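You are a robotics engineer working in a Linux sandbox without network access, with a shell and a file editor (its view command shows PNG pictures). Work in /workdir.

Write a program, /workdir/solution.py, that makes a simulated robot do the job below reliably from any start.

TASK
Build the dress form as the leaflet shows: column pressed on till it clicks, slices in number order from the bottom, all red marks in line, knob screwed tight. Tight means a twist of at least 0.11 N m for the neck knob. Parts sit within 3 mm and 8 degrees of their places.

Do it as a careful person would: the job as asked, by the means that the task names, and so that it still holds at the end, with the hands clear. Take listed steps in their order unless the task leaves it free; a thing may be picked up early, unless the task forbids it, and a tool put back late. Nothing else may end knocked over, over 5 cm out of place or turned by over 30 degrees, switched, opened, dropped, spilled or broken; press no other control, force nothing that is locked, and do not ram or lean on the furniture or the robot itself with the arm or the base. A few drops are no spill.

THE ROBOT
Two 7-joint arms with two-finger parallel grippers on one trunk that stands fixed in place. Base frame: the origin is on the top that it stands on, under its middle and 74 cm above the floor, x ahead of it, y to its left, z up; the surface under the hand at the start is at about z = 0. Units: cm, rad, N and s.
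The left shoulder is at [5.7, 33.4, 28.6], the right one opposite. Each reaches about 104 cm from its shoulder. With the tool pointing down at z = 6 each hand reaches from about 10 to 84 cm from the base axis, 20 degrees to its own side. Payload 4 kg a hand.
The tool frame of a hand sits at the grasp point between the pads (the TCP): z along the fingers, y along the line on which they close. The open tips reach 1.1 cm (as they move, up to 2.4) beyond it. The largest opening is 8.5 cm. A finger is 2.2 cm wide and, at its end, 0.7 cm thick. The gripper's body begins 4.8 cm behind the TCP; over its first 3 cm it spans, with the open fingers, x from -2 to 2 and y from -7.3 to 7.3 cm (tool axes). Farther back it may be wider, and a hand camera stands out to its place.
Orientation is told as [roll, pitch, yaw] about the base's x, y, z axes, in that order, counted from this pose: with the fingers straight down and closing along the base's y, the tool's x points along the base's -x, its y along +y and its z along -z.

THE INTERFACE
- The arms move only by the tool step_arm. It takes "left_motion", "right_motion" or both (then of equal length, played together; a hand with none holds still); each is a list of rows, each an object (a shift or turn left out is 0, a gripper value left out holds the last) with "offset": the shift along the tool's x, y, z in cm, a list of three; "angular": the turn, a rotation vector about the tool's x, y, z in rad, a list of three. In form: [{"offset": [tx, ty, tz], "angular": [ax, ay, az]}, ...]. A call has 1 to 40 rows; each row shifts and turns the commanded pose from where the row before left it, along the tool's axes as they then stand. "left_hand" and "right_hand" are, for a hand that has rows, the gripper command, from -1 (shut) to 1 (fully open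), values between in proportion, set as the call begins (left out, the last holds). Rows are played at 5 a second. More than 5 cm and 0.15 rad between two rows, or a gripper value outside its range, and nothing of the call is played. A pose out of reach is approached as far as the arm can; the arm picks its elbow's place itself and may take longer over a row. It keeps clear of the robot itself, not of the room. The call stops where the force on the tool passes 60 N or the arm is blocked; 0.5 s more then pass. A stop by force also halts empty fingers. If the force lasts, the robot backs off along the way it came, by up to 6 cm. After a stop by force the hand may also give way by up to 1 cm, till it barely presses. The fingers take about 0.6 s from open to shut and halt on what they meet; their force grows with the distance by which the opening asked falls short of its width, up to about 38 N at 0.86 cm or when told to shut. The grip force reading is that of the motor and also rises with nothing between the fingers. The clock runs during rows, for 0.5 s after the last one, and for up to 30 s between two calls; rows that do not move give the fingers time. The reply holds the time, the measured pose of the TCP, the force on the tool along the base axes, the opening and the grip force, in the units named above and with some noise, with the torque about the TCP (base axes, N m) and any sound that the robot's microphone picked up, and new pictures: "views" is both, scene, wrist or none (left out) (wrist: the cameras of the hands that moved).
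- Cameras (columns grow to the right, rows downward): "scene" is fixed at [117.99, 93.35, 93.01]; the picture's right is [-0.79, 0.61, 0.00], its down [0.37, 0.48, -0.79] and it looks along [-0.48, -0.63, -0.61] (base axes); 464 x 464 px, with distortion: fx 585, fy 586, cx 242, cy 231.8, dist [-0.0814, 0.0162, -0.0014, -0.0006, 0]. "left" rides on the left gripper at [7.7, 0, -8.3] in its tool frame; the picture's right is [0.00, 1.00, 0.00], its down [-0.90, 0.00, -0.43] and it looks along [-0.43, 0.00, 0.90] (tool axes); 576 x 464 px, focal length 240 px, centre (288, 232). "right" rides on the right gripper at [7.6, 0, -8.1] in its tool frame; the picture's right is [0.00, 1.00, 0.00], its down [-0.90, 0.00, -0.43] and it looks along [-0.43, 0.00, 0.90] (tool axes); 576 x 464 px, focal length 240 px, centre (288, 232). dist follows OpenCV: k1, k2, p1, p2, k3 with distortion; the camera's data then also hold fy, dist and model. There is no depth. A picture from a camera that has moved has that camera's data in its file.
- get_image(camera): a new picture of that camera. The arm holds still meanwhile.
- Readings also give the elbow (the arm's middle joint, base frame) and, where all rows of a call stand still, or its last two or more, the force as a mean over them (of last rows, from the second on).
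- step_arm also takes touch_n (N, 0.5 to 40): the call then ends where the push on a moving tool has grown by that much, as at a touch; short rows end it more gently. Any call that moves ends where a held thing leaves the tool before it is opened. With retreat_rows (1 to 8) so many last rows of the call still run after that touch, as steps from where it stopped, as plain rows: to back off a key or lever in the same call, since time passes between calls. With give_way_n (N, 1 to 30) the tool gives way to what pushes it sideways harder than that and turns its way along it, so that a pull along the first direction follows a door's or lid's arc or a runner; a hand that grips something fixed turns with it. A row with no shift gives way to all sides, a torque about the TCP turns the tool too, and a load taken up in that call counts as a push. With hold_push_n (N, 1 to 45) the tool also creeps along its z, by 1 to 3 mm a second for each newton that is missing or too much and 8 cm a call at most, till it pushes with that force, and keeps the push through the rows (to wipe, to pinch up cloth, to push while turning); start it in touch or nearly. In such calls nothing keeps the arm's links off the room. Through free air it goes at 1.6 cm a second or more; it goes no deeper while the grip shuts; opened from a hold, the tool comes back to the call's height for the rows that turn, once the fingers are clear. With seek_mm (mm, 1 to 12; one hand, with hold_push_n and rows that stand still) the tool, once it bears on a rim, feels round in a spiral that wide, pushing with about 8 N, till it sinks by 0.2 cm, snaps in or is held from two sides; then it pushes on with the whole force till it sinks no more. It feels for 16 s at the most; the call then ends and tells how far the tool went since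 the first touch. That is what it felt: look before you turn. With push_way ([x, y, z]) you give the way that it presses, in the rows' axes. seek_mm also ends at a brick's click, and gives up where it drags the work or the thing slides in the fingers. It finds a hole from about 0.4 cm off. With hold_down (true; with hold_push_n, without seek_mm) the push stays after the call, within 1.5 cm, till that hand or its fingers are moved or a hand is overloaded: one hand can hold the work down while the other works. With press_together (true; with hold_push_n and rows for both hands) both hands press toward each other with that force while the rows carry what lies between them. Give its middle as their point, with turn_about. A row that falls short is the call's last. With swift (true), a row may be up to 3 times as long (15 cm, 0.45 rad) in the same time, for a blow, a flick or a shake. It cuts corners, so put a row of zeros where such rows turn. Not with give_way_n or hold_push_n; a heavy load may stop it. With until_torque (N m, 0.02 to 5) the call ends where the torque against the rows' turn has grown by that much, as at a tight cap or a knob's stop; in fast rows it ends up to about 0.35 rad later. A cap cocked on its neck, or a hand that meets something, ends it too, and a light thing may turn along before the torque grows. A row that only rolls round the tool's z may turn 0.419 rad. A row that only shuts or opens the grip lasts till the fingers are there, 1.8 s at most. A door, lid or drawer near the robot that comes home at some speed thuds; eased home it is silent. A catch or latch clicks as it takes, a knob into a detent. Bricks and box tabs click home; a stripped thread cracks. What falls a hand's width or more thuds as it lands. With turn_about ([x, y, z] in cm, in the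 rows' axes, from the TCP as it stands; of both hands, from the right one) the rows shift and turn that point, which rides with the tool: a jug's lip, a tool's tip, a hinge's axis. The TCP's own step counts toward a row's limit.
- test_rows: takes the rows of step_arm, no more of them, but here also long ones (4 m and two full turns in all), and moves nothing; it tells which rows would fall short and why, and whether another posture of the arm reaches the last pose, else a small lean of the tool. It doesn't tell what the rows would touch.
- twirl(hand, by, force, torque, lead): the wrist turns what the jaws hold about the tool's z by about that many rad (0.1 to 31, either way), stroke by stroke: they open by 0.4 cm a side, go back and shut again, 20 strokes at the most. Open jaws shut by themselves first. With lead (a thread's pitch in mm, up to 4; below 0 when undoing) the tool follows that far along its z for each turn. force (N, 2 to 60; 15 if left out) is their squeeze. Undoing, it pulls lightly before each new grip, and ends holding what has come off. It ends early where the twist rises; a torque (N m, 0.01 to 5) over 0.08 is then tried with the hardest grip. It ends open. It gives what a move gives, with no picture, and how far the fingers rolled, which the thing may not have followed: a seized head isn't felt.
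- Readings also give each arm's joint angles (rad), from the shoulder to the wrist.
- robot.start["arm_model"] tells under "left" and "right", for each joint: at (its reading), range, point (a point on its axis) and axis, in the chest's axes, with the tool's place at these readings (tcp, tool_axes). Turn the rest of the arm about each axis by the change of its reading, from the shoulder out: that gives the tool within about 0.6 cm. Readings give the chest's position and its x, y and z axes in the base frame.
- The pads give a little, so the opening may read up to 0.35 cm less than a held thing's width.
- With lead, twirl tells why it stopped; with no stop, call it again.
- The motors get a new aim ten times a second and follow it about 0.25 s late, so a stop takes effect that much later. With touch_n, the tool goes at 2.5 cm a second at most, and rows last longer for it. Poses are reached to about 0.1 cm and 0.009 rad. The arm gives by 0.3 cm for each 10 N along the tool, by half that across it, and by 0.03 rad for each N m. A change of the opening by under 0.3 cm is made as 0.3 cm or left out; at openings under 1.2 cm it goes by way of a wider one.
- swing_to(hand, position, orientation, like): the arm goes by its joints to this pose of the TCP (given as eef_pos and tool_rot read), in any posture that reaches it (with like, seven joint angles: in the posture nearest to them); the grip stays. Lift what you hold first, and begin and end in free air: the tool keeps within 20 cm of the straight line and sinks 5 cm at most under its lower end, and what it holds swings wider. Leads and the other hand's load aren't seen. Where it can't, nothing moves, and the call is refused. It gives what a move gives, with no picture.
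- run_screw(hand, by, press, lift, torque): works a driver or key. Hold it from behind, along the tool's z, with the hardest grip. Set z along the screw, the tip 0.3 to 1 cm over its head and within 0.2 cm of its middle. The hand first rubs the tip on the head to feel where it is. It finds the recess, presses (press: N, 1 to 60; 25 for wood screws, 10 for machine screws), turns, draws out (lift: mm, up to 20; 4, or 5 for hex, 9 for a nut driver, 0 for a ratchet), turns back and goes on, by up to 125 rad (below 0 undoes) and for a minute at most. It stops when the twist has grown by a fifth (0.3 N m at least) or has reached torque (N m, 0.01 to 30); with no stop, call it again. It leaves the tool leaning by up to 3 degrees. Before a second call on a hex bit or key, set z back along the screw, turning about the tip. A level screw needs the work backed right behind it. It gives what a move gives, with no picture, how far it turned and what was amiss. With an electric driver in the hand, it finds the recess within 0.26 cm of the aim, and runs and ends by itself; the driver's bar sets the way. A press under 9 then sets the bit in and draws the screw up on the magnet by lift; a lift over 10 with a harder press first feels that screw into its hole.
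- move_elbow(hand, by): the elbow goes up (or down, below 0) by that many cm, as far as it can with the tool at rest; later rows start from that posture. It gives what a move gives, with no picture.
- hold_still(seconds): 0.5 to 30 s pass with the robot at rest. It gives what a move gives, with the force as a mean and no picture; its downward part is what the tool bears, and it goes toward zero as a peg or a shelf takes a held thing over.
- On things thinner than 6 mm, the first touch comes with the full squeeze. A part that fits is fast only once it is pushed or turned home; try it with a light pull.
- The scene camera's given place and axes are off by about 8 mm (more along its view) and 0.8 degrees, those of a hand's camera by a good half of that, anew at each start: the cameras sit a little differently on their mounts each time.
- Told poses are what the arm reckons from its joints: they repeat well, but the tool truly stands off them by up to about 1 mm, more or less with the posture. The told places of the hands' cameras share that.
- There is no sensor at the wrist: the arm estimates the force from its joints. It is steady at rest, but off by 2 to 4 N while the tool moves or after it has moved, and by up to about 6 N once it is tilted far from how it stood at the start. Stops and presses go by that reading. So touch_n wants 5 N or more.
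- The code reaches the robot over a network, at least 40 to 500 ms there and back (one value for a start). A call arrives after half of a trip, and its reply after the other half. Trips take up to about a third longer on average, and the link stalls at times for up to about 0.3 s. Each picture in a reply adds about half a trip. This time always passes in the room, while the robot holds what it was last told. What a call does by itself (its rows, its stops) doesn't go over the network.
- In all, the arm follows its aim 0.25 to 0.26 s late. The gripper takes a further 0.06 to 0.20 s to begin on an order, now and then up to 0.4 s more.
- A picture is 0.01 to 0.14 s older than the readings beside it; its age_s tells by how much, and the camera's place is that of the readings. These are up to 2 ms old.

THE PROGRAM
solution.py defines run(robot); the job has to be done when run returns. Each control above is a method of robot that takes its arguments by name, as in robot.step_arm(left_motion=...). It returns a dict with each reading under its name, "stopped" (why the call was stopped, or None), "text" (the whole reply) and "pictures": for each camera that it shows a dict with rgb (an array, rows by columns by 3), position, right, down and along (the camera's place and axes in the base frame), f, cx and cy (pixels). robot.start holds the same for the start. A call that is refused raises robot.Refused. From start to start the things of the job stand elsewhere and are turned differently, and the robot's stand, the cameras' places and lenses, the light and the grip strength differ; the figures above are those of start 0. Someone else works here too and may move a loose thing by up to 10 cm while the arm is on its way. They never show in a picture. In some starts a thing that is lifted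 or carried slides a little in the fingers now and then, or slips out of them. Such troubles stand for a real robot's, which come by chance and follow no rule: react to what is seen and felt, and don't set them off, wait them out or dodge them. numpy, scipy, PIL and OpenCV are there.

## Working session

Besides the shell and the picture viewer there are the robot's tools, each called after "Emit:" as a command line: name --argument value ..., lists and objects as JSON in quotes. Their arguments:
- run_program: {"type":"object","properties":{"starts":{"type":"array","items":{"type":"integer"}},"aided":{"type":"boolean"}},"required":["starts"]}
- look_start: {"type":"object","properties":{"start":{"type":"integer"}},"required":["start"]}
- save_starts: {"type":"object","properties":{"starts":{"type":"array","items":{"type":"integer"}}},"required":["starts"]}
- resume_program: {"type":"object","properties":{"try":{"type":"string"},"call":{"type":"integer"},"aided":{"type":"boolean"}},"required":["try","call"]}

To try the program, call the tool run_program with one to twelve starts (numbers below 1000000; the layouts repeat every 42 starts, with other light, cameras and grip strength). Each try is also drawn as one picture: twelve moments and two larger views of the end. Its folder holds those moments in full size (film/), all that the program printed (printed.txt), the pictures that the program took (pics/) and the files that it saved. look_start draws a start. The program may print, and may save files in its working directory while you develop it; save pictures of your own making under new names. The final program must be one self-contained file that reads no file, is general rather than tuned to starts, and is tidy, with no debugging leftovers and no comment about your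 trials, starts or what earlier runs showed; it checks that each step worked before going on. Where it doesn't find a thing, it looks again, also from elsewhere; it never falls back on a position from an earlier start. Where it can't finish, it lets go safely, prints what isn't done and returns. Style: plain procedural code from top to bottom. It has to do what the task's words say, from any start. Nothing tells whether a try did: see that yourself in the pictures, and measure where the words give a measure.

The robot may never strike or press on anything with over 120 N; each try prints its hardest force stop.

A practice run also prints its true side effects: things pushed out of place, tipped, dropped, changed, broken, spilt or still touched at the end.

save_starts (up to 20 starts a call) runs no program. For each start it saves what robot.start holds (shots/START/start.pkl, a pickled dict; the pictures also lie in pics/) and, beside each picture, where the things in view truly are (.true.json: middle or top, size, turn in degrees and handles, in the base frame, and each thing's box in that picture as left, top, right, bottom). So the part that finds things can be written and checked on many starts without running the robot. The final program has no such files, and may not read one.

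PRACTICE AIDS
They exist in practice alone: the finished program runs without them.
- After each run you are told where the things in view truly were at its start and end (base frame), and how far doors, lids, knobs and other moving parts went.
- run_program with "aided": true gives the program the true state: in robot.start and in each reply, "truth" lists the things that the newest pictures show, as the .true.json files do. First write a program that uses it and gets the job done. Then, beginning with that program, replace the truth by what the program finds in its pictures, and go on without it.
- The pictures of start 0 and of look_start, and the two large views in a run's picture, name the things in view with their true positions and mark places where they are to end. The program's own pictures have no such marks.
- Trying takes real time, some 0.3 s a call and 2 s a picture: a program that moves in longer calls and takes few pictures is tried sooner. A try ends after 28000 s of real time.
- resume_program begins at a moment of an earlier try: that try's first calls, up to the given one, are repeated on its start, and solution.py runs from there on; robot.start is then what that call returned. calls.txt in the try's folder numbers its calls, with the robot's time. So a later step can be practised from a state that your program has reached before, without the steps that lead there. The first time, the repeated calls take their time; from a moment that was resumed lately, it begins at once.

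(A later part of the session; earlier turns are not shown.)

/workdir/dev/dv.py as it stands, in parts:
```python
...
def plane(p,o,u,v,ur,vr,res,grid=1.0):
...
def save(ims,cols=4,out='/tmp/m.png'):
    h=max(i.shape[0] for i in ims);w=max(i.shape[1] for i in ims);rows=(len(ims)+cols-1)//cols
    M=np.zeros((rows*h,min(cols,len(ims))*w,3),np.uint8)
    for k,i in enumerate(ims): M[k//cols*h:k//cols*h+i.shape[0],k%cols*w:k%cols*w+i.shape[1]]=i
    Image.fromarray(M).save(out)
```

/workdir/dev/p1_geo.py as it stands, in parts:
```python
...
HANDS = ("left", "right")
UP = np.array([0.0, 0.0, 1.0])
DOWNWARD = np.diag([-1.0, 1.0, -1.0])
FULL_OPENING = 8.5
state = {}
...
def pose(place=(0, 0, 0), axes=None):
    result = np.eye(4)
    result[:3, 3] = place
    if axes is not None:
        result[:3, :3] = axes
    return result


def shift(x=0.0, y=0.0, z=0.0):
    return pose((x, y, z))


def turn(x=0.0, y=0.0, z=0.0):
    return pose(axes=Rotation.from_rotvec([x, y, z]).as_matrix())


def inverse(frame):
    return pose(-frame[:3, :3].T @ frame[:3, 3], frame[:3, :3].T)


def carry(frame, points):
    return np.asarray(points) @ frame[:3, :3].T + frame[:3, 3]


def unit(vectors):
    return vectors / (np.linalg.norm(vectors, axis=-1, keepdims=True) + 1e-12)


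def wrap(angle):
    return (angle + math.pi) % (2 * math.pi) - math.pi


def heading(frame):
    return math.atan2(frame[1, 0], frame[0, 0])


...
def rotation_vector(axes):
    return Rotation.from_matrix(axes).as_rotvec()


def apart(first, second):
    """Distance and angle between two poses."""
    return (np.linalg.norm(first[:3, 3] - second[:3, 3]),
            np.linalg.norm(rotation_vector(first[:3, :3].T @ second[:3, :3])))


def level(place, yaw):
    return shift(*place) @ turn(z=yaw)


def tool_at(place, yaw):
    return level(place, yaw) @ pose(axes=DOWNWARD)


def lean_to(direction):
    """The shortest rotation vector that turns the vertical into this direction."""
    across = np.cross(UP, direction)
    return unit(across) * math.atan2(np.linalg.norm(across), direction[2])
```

```bash
cd /workdir/dev && cat > p2_arm.py <<'EOF'


# ---------------------------------------------------------------- the arms and the room around them

def set_up(robot):
    state.clear()
    state.update(robot=robot, reply=robot.start, arm={}, parts={}, fixtures={}, views=[],
                 mount={hand: np.eye(4) for hand in HANDS}, load={hand: None for hand in HANDS},
                 opening={hand: FULL_OPENING for hand in HANDS},
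                 aim={hand: None for hand in HANDS})
    chest = np.array(robot.start["chest position"])
    for hand in HANDS:
        model = robot.start["arm_model"][hand]
        axes = unit(np.array(model["axis"]))
        state["arm"][hand] = {
            "at": np.array(model["at"]), "range": np.array(model["range"]), "axes": axes,
            "cross": np.cross(np.eye(3)[None], axes[:, None]), "points": np.array(model["point"]) + chest,
            "tool": pose(np.array(model["tcp"]) + chest, np.array(model["tool_axes"]).T)}
        base = state["arm"][hand]["points"][0]
        state["fixtures"][hand + " base"] = block(shift(base[0], base[1], 0), 4.8, 4.8, 0, 20, 4.8)
    state["fixtures"]["table"] = block(np.eye(4), 300, 300, -20, 0, 0)


def tool(hand):
    reply = state["reply"]
    axes = Rotation.from_euler("xyz", reply[hand + "_tool_rot"]).as_matrix() @ DOWNWARD
    return pose(reply[hand + "_eef_pos"], axes)


def joints(hand):
    return np.array(state["reply"][hand + "_joint angles"], float)


def other(hand):
    return HANDS[hand == "left"]


def chain(hand, angles):
    """For each row of joint angles: the tool's pose and each joint's place and axis."""
    arm, count = state["arm"][hand], len(angles)
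    axes, place = np.tile(np.eye(3), (count, 1, 1)), np.zeros((count, 3))
    points, spins = np.empty((count, 7, 3)), np.empty((count, 7, 3))
    for k in range(7):
        points[:, k], spins[:, k] = axes @ arm["points"][k] + place, axes @ arm["axes"][k]
        by, cross = (angles[:, k] - arm["at"][k])[:, None, None], arm["cross"][k]
        axes = axes @ (np.eye(3) + np.sin(by) * cross + (1 - np.cos(by)) * (cross @ cross))
        place = points[:, k] - axes @ arm["points"][k]
    frames = np.tile(np.eye(4), (count, 1, 1))
    frames[:, :3, :3], frames[:, :3, 3] = axes, place
    return frames @ arm["tool"], points, spins


def follow(hand, angles, goals, steps, elbow_up=0.0):
    """Joint angles that bring the tool to the goals by the least change, and the misses in cm."""
    for step in range(steps + 1):
        frames, points, spins = chain(hand, angles)
        error = np.hstack([(goals[:, :3, 3] - frames[:, :3, 3]) / 40,
                           rotation_vector(goals[:, :3, :3] @ frames[:, :3, :3].transpose(0, 2, 1))])
        size = np.linalg.norm(error, axis=1, keepdims=True)
        if step == steps:
            return angles, 40 * size[:, 0]
        slope = np.concatenate([np.cross(spins, frames[:, None, :3, 3] - points) / 40, spins], axis=2)
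        change = np.zeros_like(angles)
        if step < steps - 3:
            change[:, 2] = -elbow_up * angles[:, 2]
        rest = error * np.minimum(1, 0.5 / (size + 1e-9)) - np.einsum("nji,nj->ni", slope, change)
        normal = slope.transpose(0, 2, 1) @ slope + 4e-4 * np.eye(6)
        angles = angles + change + (slope @ np.linalg.solve(normal, rest[..., None]))[..., 0]
        angles[:, 3] = np.clip(angles[:, 3], 0.15, 2.8)


def posture(hand, goals):
    """Elbow-up joint angles for tool poses, and the misses in cm."""
    arm = state["arm"][hand]
    wrist = goals[:, :3, 3] - 31 * goals[:, :3, 2] - arm["points"][0]
    angles = np.tile([0.0, 0.7, 0.0, 1.4, 0.0, 1.0, 0.0], (len(goals), 1))
    angles[:, 0] = np.arctan2(wrist[:, 1], wrist[:, 0]) * arm["axes"][0, 2]
    frames, _, spins = chain(hand, angles)
    angles[:, 6] = np.arctan2(np.sum(np.cross(frames[:, :3, 0], goals[:, :3, 0]) * spins[:, 6], axis=1),
                              np.sum(frames[:, :3, 0] * goals[:, :3, 0], axis=1))
    angles, miss = follow(hand, angles, goals, 16, elbow_up=0.7)
    return wrap(angles), miss


def joint_room(hand, angles):
    """How far postures are from the joints' ends, a stretched elbow and a straight wrist."""
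    low, high = state["arm"][hand]["range"].T.copy()
    low[3], low[5] = 0.25, 0.2
    return np.minimum(angles - low, high - angles).min(axis=1)


def block(frame, half_x, half_y, bottom, top, rounding):
    """An obstacle: an upright prism with rounded corners."""
    return (inverse(frame @ shift(z=(bottom + top) / 2)),
            np.array([half_x - rounding, half_y - rounding, (top - bottom) / 2]), rounding)


def block_distance(obstacle, points):
    back, half, rounding = obstacle
    beyond = np.abs(carry(back, points)) - half
    side = (np.hypot(np.maximum(beyond[..., 0], 0), np.maximum(beyond[..., 1], 0))
            + np.minimum(np.maximum(beyond[..., 0], beyond[..., 1]), 0) - rounding)
    return (np.hypot(np.maximum(side, 0), np.maximum(beyond[..., 2], 0))
            + np.minimum(np.maximum(side, beyond[..., 2]), 0))


def tip_reach(opening):
    """How far the fingertips stand beyond the TCP at this opening."""
    return min(2.42, 5.72 * math.sqrt(1 - ((opening / 2 - 0.5) / 5.72) ** 2) - 3.22)


def hand_spheres(opening):
    """Spheres (x, y, z, radius in the tool frame) round the fingers, the gripper and its camera."""
    tip, half = tip_reach(opening), opening / 2
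    spheres = [(0, 0, -8, 3.0), (7.9, 0, -9.9, 2.6), (5, 0, -11.5, 1.5), (-4.3, 0, -10.3, 2.8)]
    spheres += [(0, 0, z, 4.7) for z in (-13, -17, -21, -25, -29)]
    spheres += [(5.5, y, -15.4, 2.9) for y in (-3, 0, 3)]
    for side in (-1, 1):
        spheres += [(0, side * 2.2, -8.3, 2.6), (0, side * 5.6, -8.2, 2.2)]
        spheres += [(0, side * (half + out), tip - 5.4, 1.9) for out in (0.2, 1.8)]
        for x in (-1.05, 0, 1.05):
            spheres += [(x, side * (half + out), tip - 0.03, 0.03) for out in (0, 0.7)]
            spheres += [(x * 0.7, side * (half + 0.7), tip - back, 0.7) for back in (1.2, 2.2, 3.2)]
    return np.array(spheres)


def arm_spheres(hand, angles, spheres):
    """Middles and radii of spheres round the whole arm: first the links, then those on the tool."""
    frames, points, _ = chain(hand, angles)
    share = np.linspace(0, 1, 6)[None, :, None]
    links = [points[:, a, None] * (1 - share) + points[:, b, None] * share for a, b in ((1, 3), (3, 5))]
    on_tool = spheres[:, :3] @ frames[:, :3, :3].transpose(0, 2, 1) + frames[:, None, :3, 3]
    return np.concatenate(links + [on_tool], axis=1), np.r_[np.full(12, 5.5), spheres[:, 3]]


def obstacles(skip=()):
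    found = [value for name, value in state["fixtures"].items() if name not in skip]
    for name, part in state["parts"].items():
        if name not in skip and part["pose"] is not None:
            found += [block(part["pose"], *size) for size in SHAPES[name]["blocks"]]
    return found


def clearance(hand, angles, spheres, skip=(), other_angles=None):
    """The least distance in cm between the arm and anything else, for each posture."""
    middles, radii = arm_spheres(hand, angles, spheres)
    least = np.full(len(angles), 9.0)
    for obstacle in obstacles(skip):
        near = block_distance(obstacle, middles[:, 12:].mean(axis=1)) < 32
        if near.any():
            gaps = block_distance(obstacle, middles[near, 1:]) - radii[1:]
            least[near] = np.minimum(least[near], gaps.min(axis=1))
    least = np.minimum(least, (block_distance(state["fixtures"]["leaflet"], middles[:, :12]) - 5.5).min(axis=1))
    shoulder = np.linalg.norm(middles[:, 12:] - middles[:, :1], axis=2) - radii[12:] - 7
    if other_angles is None:
        other_angles = joints(other(hand))
    theirs, their_radii = arm_spheres(other(hand), other_angles[None], hand_spheres(FULL_OPENING)[:16])
    big = radii > 1.8
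    between = (np.linalg.norm(middles[:, big, None] - theirs[0], axis=3)
               - radii[big, None] - their_radii - 1.0)
    return np.minimum(least, np.minimum(shoulder.min(axis=1), between.min(axis=(1, 2))))


# ---------------------------------------------------------------- moving

def blend(start, end, share):
    """The pose that lies this share of the straight way from start to end."""
    by = rotation_vector(start[:3, :3].T @ end[:3, :3]) * share
    return pose(start[:3, 3] + (end[:3, 3] - start[:3, 3]) * share, start[:3, :3] @ turn(*by)[:3, :3])


def rows_through(start, frames, stride):
    rows = []
    for frame in frames:
        distance, angle = apart(start, frame)
        count = max(1, math.ceil(max(distance / stride, angle / 0.148)))
        stages = [blend(start, frame, k / count) for k in range(count + 1)]
        for before, after in zip(stages, stages[1:]):
            step = inverse(before) @ after
            rows.append({"offset": step[:3, 3].tolist(), "angular": rotation_vector(step[:3, :3]).tolist()})
        start = frame
    return rows


def still(count):
    return [{"offset": [0.0, 0.0, 0.0]} for _ in range(count)]


def aim(hand):
    """The pose that the hand was last told, or its measured pose where that isn't known."""
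    told, now = state["aim"][hand], tool(hand)
    if told is None:
        return now
    distance, angle = apart(told, now)
    return told if distance < 0.25 and angle < 0.02 else now


def move(hand, frames, opening=None, stride=4.9, rest=0, **options):
    """Moves the tool straight through these poses. Tells whether it went all the way."""
    rows = rows_through(aim(hand), frames, stride) + still(rest)
    if opening is not None:
        state["opening"][hand] = opening
        options[hand + "_hand"] = float(np.clip(2 * opening / FULL_OPENING - 1, -1, 1))
    goal = frames[-1] if frames else aim(hand)
    for first in range(0, len(rows), 40):
        state["reply"] = state["robot"].step_arm(**{hand + "_motion": rows[first:first + 40]}, **options)
        if state["reply"]["stopped"]:
            state["aim"][hand] = None
            return False
    state["aim"][hand] = goal
    return True


def yaw_and_lean(frame):
    lean = lean_to(-frame[:3, 2])
    return heading(turn(*-lean) @ frame @ pose(axes=DOWNWARD)), lean


def arcs(start, goal):
    """Ways up, over and down from start to goal at several heights, with either way of turning."""
    (yaw, lean), (end_yaw, end_lean) = yaw_and_lean(start), yaw_and_lean(goal)
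    here, there = start[:3, 3], goal[:3, 3]
    short = wrap(end_yaw - yaw)
    aside = unit(np.cross(UP, there - here))
    low, ways = max(here[2], there[2]), []
    share = np.r_[np.zeros(5), np.linspace(0, 1, 25), np.ones(5)]
    leans = Rotation.from_rotvec(lean + np.outer(share, end_lean - lean)).as_matrix()
    for by in (short, short - math.copysign(2 * math.pi, short)):
        axes = leans @ Rotation.from_rotvec(np.outer(yaw + by * share, UP)).as_matrix() @ DOWNWARD
        for heights in [(here[2], there[2])] + [(max(low, z),) * 2 for z in (low, low + 5, low + 11, 33, 38)]:
            for bow in (0, -12, 12, -24, 24):
                first, last = np.r_[here[:2], heights[0]], np.r_[there[:2], heights[1]]
                over = np.linspace(first, last, 25) + bow * np.outer(np.sin(np.linspace(0, math.pi, 25)), aside)
                places = np.vstack([np.linspace(here, first, 6)[:-1], over, np.linspace(last, there, 6)[1:]])
                frames = np.tile(np.eye(4), (len(places), 1, 1))
                frames[:, :3, :3], frames[:, :3, 3] = axes, places
                length = np.linalg.norm(np.diff(places, axis=0), axis=1).sum()
                ways.append((length + 20 * abs(by), frames))
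    return np.array([frames for _, frames in sorted(ways, key=lambda way: way[0])])


def play(hand, angles, ways):
    """The joint angles along each way as the arm would follow it, and whether it can."""
    now, good, track = np.tile(angles, (len(ways), 1)), np.ones(len(ways), bool), []
    for k in range(ways.shape[1]):
        before = now
        now, miss = follow(hand, now, ways[:, k], 2)
        good &= (miss < 0.7) & (np.abs(now - before).max(axis=1) < 0.6)
        good &= joint_room(hand, now) > min(0.03, joint_room(hand, angles[None])[0] - 0.02)
        track.append(now)
    return np.stack(track, axis=1), good


def carried_spheres(hand, opening=None):
    """Spheres round the hand and what it holds."""
    if state["load"][hand] is None:
        return hand_spheres(state["opening"][hand] if opening is None else opening)
    name, in_hand = state["load"][hand]
    skin = carry(in_hand, SHAPES[name]["skin"])
    return np.vstack([hand_spheres(state["reply"][hand + "_grip_width"]), np.c_[skin, np.zeros(len(skin))]])


def route(hand, goal, opening=None):
    """A clear way to the goal and the posture at its end, or None."""
    ways, spheres = arcs(tool(hand), goal), carried_spheres(hand, opening)
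    tracks, good = play(hand, joints(hand), ways)
    for way, track in zip(ways[good], tracks[good]):
        gaps = clearance(hand, track, spheres)
        from_start = np.linalg.norm(track - track[0], axis=1)
        to_end = np.linalg.norm(track - track[-1], axis=1)
        needed = np.minimum(1.5, np.minimum(gaps[0] + 3 * from_start, gaps[-1] + 3 * to_end) - 0.3)
        if gaps[-1] > 0 and (gaps >= needed).all():
            return way, track[-1]
    return None


def thinned(way):
    """The fewest poses of a way that still describe it within a few millimetres."""
    kept, first = [], 0
    for last in range(2, len(way)):
        sizes = [apart(way[first], way[k]) for k in range(first + 1, last + 1)]
        spans = [distance + 20 * angle for distance, angle in sizes]
        misses = [apart(blend(way[first], way[last], span / (spans[-1] + 1e-9)), way[first + 1 + k])
                  for k, span in enumerate(spans)]
        if sizes[-1][1] > 1.5 or any(distance > 0.3 or angle > 0.02 for distance, angle in misses):
            first = last - 1
            kept.append(way[first])
    return kept + [way[-1]]


def raise_elbow(hand):
    if abs(joints(hand)[2]) > 0.45 and state["load"][hand] is None:
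        try:
            state["reply"] = state["robot"].move_elbow(hand=hand, by=15)
        except state["robot"].Refused:
            pass


def travel(hand, goal, opening=None, rest=0):
    """Brings the tool to the goal along a clear way. Tells whether it got there."""
    found = route(hand, goal, opening)
    if found is None:
        return False
    move(hand, thinned(found[0]), opening, rest=rest)
    distance, angle = apart(tool(hand), goal)
    return distance < 1.0 and angle < 0.05


def parking(hand):
    side = 1 if hand == "left" else -1
    return [tool_at((x, side * y, z), side * yaw)
            for x, y, z in ((38, 50, 32), (42, 46, 36)) for yaw in (2.4, 1.6, 3.2, 0.8, 4.0, 0.0, 4.8)]


def parked_joints(hand):
    return posture(hand, np.array(parking(hand)[:1]))[0][0]


def park(hand):
    """Takes a hand out of the other one's way."""
    if min(apart(tool(hand), spot)[0] for spot in parking(hand)) < 3:
        return True
    now = tool(hand)
    done = any(travel(hand, spot) for spot in sorted(parking(hand), key=lambda spot: sum(apart(spot, now))
                                                     + 20 * apart(spot, now)[1]))
    raise_elbow(hand)
    return done


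def ease(hand, goals, spheres, skip=()):
    """A cost for each tool pose: low where the arm reaches it freely, infinite where it doesn't."""
    angles, miss = posture(hand, goals)
    room = joint_room(hand, angles)
    cost = np.full(len(goals), np.inf)
    good = (miss < 0.15) & (room > 0.06)
    if good.any():
        gaps = clearance(hand, angles[good], spheres, skip, parked_joints(other(hand)))
        cost[good] = np.where(gaps > 0, 4 * np.maximum(0, 0.35 - room[good]) + 0.5 * np.maximum(0, 0.6 - gaps), np.inf)
    return cost
EOF
cat > e4.py <<'EOF'
SHAPES={}
CAMERA = pose((7.68, 0, -8.3))
def view_goals(target, distance, leans=(0,0.2,0.4,0.6,0.8)):
    goals=[];cost=[]
    for lean in leans:
        for az in (np.arange(8)*math.pi/4 if lean else [0]):
            for yaw in np.arange(12)*math.pi/6:
                R=turn(lean*math.cos(az),lean*math.sin(az),0)@tool_at((0,0,0),yaw)@turn(y=0.14)
                ray=(R@turn(y=-0.14))[:3,2]
                goals.append(shift(*(np.array(target)-ray*distance))@R@inverse(CAMERA)); cost.append((lean,yaw))
    return np.array(goals),np.array(cost)
def look(hands,target,distance,yaw=None,period=2*math.pi,leans=(0,0.2,0.4,0.6,0.8)):
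    goals,c=view_goals(target,distance,leans)
    opts=[]
    for h in hands:
        cost=ease(h,goals,hand_spheres(8.5)+[0,0,0,1.0])+3*c[:,0]+0.1*np.array([apart(g,tool(h))[1] for g in goals])
        if yaw is not None: cost+=1.5*np.abs((c[:,1]-yaw+period/2)%period-period/2)
        opts+=[(cost[k],h,k) for k in np.argsort(cost)[:8] if np.isfinite(cost[k])]
    for cc,h,k in sorted(opts):
        park(other(h)); raise_elbow(h)
        if travel(h,goals[k],rest=2):
            r=state['robot'].get_image(camera=h)
            LOG.append(dict(hand=h,tool=tool(h),pic=r['pictures'][h],truth=r.get('truth'),q=joints(h),target=target))
            print(h,np.round(target,1),np.round(c[k],2),joints(h),state['reply']['t'])
            return True
        print('fail',h,k,state['reply']['stopped'])
    print('no view',target)
LOG=[]
def run(robot):
    import pickle,time
    set_up(robot)
    T={}
    for t in robot.start['truth']: T[(t['name'],tuple(t['size']))]=t
    foot=[t for k,t in T.items() if k[0]=='form foot'][0]
    a=math.radians(foot['yaw']-90)
    mat=level((foot['centre'][0]-1.5*math.cos(a),foot['centre'][1]-1.5*math.sin(a),0),a)
    state['fixtures']['mat']=block(mat,15,41,0,6,0)
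    state['fixtures']['leaflet']=block(mat@shift(-19,-6,0)@turn(y=-0.42)@shift(-10),10,25,0,32,0)
    for h in HANDS: print(park(h), joints(h))
    LOG.append(dict(hand='scene',pic=robot.get_image(camera='scene')['pictures']['scene']))
    for h,us in (('left',(32,10)),('right',(-10,-32))):
        for u in us: look([h],carry(mat,[0,u,2]),40,a,math.pi)
        for y in (0,2.1,4.2): look([h],np.array(foot['centre']),22,a+y)
    for k,t in T.items():
        if k[0]=='form foot': continue
        h=['left'] if t['centre'][1]>7 else ['right']
        for y in (0,math.pi): look(h,np.array(t['centre']),15,math.radians(t['yaw'])+y+1.57,leans=(0,0.2,0.4) if y else (0.4,0.6))
    pickle.dump((robot.start,LOG),open('log.pkl','wb'))
EOF
cat p1_geo.py p2_arm.py e4.py > ../solution.py
```

```text
(no output)
```

Emit:
run_program --starts '[14]' --aided true

```text
start 14: the program ran to its end; ended at 294 s after 121 calls; force stops 0; side effects: none; picture: runs/006_start14/film.png
truly, at the start (base frame, cm): form foot middle [56.5, 2.0, 2.7], turned 90.0 degrees; form slice middle [53.9, 14.2, 2.2], turned 84.0 degrees; form slice middle [43.5, -31.6, 2.2], turned -22.0 degrees; form slice middle [67.5, -25.3, 2.2], turned -35.0 degrees; form slice middle [41.2, 31.7, 2.2], turned 136.0 degrees; form slice middle [66.8, 3.6, 2.2], turned -70.0 degrees; form slice middle [51.1, 46.1, 1.0], turned -93.0 degrees; form slice middle [62.8, 20.0, 2.2], turned -162.0 degrees; form slice middle [54.2, -32.8, 2.2], turned 87.0 degrees; form slice middle [62.5, 12.4, 2.2], turned -4.0 degrees; form slice middle [45.6, -11.4, 2.2], turned -114.0 degrees; form slice middle [54.1, -10.2, 2.2], turned 84.0 degrees; form slice middle [67.3, 35.5, 2.2], turned -51.0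 degrees; form slice middle [43.8, 10.6, 2.2], turned 128.0 degrees; form slice middle [53.9, -21.6, 3.4], turned 90.0 degrees; form neck middle [60.4, -34.4, 2.2], turned -74.0 degrees
truly, at the end (base frame, cm): form foot middle [56.5, 2.0, 2.7], turned 90.0 degrees; form slice middle [53.9, 14.2, 2.2], turned 84.0 degrees; form slice middle [43.5, -31.6, 2.2], turned -22.0 degrees; form slice middle [67.5, -25.3, 2.2], turned -35.0 degrees; form slice middle [41.2, 31.7, 2.2], turned 136.0 degrees; form slice middle [66.8, 3.6, 2.2], turned -70.0 degrees; form slice middle [51.1, 46.1, 1.0], turned -93.0 degrees; form slice middle [62.8, 20.0, 2.2], turned -162.0 degrees; form slice middle [54.2, -32.8, 2.2], turned 87.0 degrees; form slice middle [62.5, 12.4, 2.2], turned -4.0 degrees; form slice middle [45.6, -11.4, 2.2], turned -114.0 degrees; form slice middle [54.1, -10.2, 2.2], turned 84.0 degrees; form slice middle [67.3, 35.5, 2.2], turned -51.0 degrees; form slice middle [43.8, 10.6, 2.2], turned 128.0 degrees; form slice middle [53.9, -21.6, 3.4], turned 90.0 degrees; form neck middle [60.4, -34.4, 2.2], turned -74.0 degrees
 [ 43.5 -31.6   2.2] [0.2  4.19] [-0.529  0.581 -0.635  2.04   0.515  0.757  0.611] 107.1
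right [ 67.5 -25.3   2.2] [0.4  1.05] [ 0.161  1.08   0.379  0.817 -0.616  1.407 -1.899] 114.7
right [ 67.5 -25.3   2.2] [0.2  4.19] [ 0.002  0.922 -0.119  1.124  0.117  1.173  0.916] 120.5
left [41.2 31.7  2.2] [0.4  4.19] [ 0.129  0.536  0.18   1.962 -0.304  0.902 -0.789] 129.3
left [41.2 31.7  2.2] [0.2  0.52] [ 0.735  0.735  1.079  2.019 -0.787  0.853 -2.899] 134.7
right [66.8  3.6  2.2] [0.4 0. ] [ 0.422  1.127 -0.49   0.75   0.644  1.152  2.32 ] 143.9
right [66.8  3.6  2.2] [0.2  3.67] [ 0.586  1.077  0.045  0.77   0.01   1.347 -0.038] 150.3
left [51.1 46.1  1. ] [0.4 0. ] [-0.051  0.84   0.724  1.618 -0.946  1.122 -1.962] 158.1
left [51.1 46.1  1. ] [0.2  3.14] [-0.663  0.649 -0.33   1.854  0.098  0.726  0.307] 165.7
left [62.8 20.   2.2] [0.4  5.24] [ 0.391  0.754  0.288  1.51  -0.489  0.71  -1.96 ] 170.3
left [62.8 20.   2.2] [0.2  2.09] [-0.072  0.88  -0.436  1.304  0.374  1.114  0.63 ] 176.4
right [ 54.2 -32.8   2.2] [0.4  3.14] [ 0.117  0.731  0.19   1.538 -0.127  1.141  0.112] 183.3
right [ 54.2 -32.8   2.2] [0.2  5.76] [-0.264  0.782 -0.449  1.524  0.482  0.929  2.251] 188.7
left [62.5 12.4  2.2] [0.4  1.57] [ 0.202  0.981 -0.482  1.094  0.642  1.328  0.834] 196.4
left [62.5 12.4  2.2] [0.2  4.71] [ 0.592  0.939  0.428  1.129 -0.442  1.14  -1.714] 204.0
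right [ 45.6 -11.4   2.2] [0.4  5.76] [ 0.297  0.696 -0.482  1.73   0.735  0.927  1.433] 213.1
right [ 45.6 -11.4   2.2] [0.2  2.62] [ 0.712  0.552  0.227  1.922 -0.297  0.682 -0.812] 220.3
right [ 54.1 -10.2   2.2] [0.4  3.14] [ 0.459  0.817  0.089  1.342 -0.168  1.229 -0.316] 222.6
right [ 54.1 -10.2   2.2] [0.2 0. ] [ 0.867  0.942  0.895  1.396 -0.773  1.103 -3.011] 228.6
left [67.3 35.5  2.2] [0.4  0.52] [-0.052  0.902 -0.197  1.182  0.463  0.965  2.304] 242.7
left [67.3 35.5  2.2] [0.2  3.67] [ 0.152  0.843  0.374  1.332 -0.4    1.066 -0.215] 248.7
left [43.8 10.6  2.2] [0.4  3.67] [ 0.592  0.572  0.26   1.887 -0.539  0.852 -0.508] 251.6
left [43.8 10.6  2.2] [0.2  0.52] [ 0.25   0.681 -0.368  1.703  0.401  0.85   1.794] 257.6
right [ 53.9 -21.6   3.4] [0.4  3.14] [-0.138  0.665 -0.237  1.709 -0.185  0.913  0.044] 269.5
right [ 53.9 -21.6   3.4] [0.   5.76] [-0.265  0.976 -0.77   1.295  0.555  1.206  2.105] 274.6
right [ 60.4 -34.4   2.2] [0.4  0.52] [ 0.403  0.946  1.004  1.511 -1.131  1.204 -1.738] 285.6
right [ 60.4 -34.4   2.2] [0.2  3.67] [-0.637  0.869 -0.7    1.557  0.38   0.934  0.4  ] 294.3
```

```bash
cd /workdir; head -30 runs/006*/printed.txt | cut -c1-200; head -20 runs/006*/calls.txt
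```

```text
True [-1.236  0.454 -1.375  1.475  0.445  1.573  3.023]
True [-0.216  0.164  0.157  1.508 -0.024  1.471  2.714]
left [55. 34.  2.] [0.   3.14] [-0.555  0.241 -0.668  1.585  0.171  1.23  -0.134] 13.5
left [55. 12.  2.] [0.   3.14] [ 0.019  0.391 -0.723  1.417  0.356  1.328 -0.756] 17.0
left [56.5  2.   2.7] [0. 0.] [ 0.281  1.199 -0.958  0.538  0.777  1.714  2.419] 24.2
left [56.5  2.   2.7] [0.   2.09] [ 0.525  0.6    0.127  1.557 -0.199  0.887  0.744] 30.9
left [56.5  2.   2.7] [0.   4.19] [ 1.063  0.911  0.766  1.119 -0.459  1.309 -1.443] 35.4
right [55. -8.  2.] [0.   3.14] [ 0.972  0.379  0.6    1.386 -0.161  1.309 -0.387] 46.2
right [ 55. -30.   2.] [0.   3.14] [ 0.316  0.178  0.298  1.611 -0.054  1.216 -0.009] 50.5
right [56.5  2.   2.7] [0.2 0. ] [ 0.435  0.92  -0.391  0.929  0.358  1.3    2.379] 56.4
right [56.5  2.   2.7] [0.   2.09] [ 1.004  0.942  0.588  0.956 -0.335  1.363 -1.597] 63.9
right [56.5  2.   2.7] [0.   4.19] [ 0.236  0.691 -0.475  1.47   0.293  0.925  0.29 ] 70.1
left [53.9 14.2  2.2] [0.4  3.14] [ 0.421  0.791  0.136  1.405 -0.185  1.208 -0.225] 78.0
left [53.9 14.2  2.2] [0.2 0. ] [ 0.019  0.871 -0.62   1.419  0.593  0.99   2.358] 83.9
right [ 43.5 -31.6   2.2] [0.4  1.05] [-0.068  0.581  0.045  1.881 -0.408  0.82  -1.674] 101.2
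right [ 43.5 -31.6   2.2] [0.2  4.19] [-0.529  0.581 -0.635  2.04   0.515  0.757  0.611] 107.1
right [ 67.5 -25.3   2.2] [0.4  1.05] [ 0.161  1.08   0.379  0.817 -0.616  1.407 -1.899] 114.7
right [ 67.5 -25.3   2.2] [0.2  4.19] [ 0.002  0.922 -0.119  1.124  0.117  1.173  0.916] 120.5
left [41.2 31.7  2.2] [0.4  4.19] [ 0.129  0.536  0.18   1.962 -0.304  0.902 -0.789] 129.3
left [41.2 31.7  2.2] [0.2  0.52] [ 0.735  0.735  1.079  2.019 -0.787  0.853 -2.899] 134.7
right [66.8  3.6  2.2] [0.4 0. ] [ 0.422  1.127 -0.49   0.75   0.644  1.152  2.32 ] 143.9
right [66.8  3.6  2.2] [0.2  3.67] [ 0.586  1.077  0.045  0.77   0.01   1.347 -0.038] 150.3
left [51.1 46.1  1. ] [0.4 0. ] [-0.051  0.84   0.724  1.618 -0.946  1.122 -1.962] 158.1
left [51.1 46.1  1. ] [0.2  3.14] [-0.663  0.649 -0.33   1.854  0.098  0.726  0.307] 165.7
left [62.8 20.   2.2] [0.4  5.24] [ 0.391  0.754  0.288  1.51  -0.489  0.71  -1.96 ] 170.3
left [62.8 20.   2.2] [0.2  2.09] [-0.072  0.88  -0.436  1.304  0.374  1.114  0.63 ] 176.4
right [ 54.2 -32.8   2.2] [0.4  3.14] [ 0.117  0.731  0.19   1.538 -0.127  1.141  0.112] 183.3
right [ 54.2 -32.8   2.2] [0.2  5.76] [-0.264  0.782 -0.449  1.524  0.482  0.929  2.251] 188.7
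left [62.5 12.4  2.2] [0.4  1.57] [ 0.202  0.981 -0.482  1.094  0.642  1.328  0.834] 196.4
left [62.5 12.4  2.2] [0.2  4.71] [ 0.592  0.939  0.428  1.129 -0.442  1.14  -1.714] 204.0
1 1.9 s step_arm
2 3.3 s move_elbow
3 6.6 s step_arm
4 6.8 s get_image
5 7.9 s move_elbow
6 13.5 s step_arm
7 13.6 s get_image
8 14.7 s move_elbow
9 17.0 s step_arm
10 17.1 s get_image
11 18.6 s move_elbow
12 24.2 s step_arm
13 24.3 s get_image
14 26.7 s move_elbow
15 30.9 s step_arm
16 31.1 s get_image
17 35.4 s step_arm
18 35.5 s get_image
19 39.1 s step_arm
20 41.0 s move_elbow
```

```bash
cd /workdir/dev; cat > t3.py <<'EOF'
from dv import *
import math
start,LOG=pickle.load(open('../runs/006_start14/log.pkl','rb'))
T=[t for t in start['truth'] if t['name']!='form foot']
ims=[]
for k,t in enumerate(T[:14]):
    L=LOG[11+2*k+1]
    a=math.radians(t['yaw']); c=np.array(t['centre']); c[2]=t['foot_top_z'][0]+1.2
    ims.append(plane(L['pic'],c,[math.cos(a),math.sin(a),0],[math.sin(a),-math.cos(a),0],(-5.5,5.5),(-3.8,3.8),0.025,grid=0))
save(ims,4)
EOF
python3 t3.py
```

```text
(no output)
```

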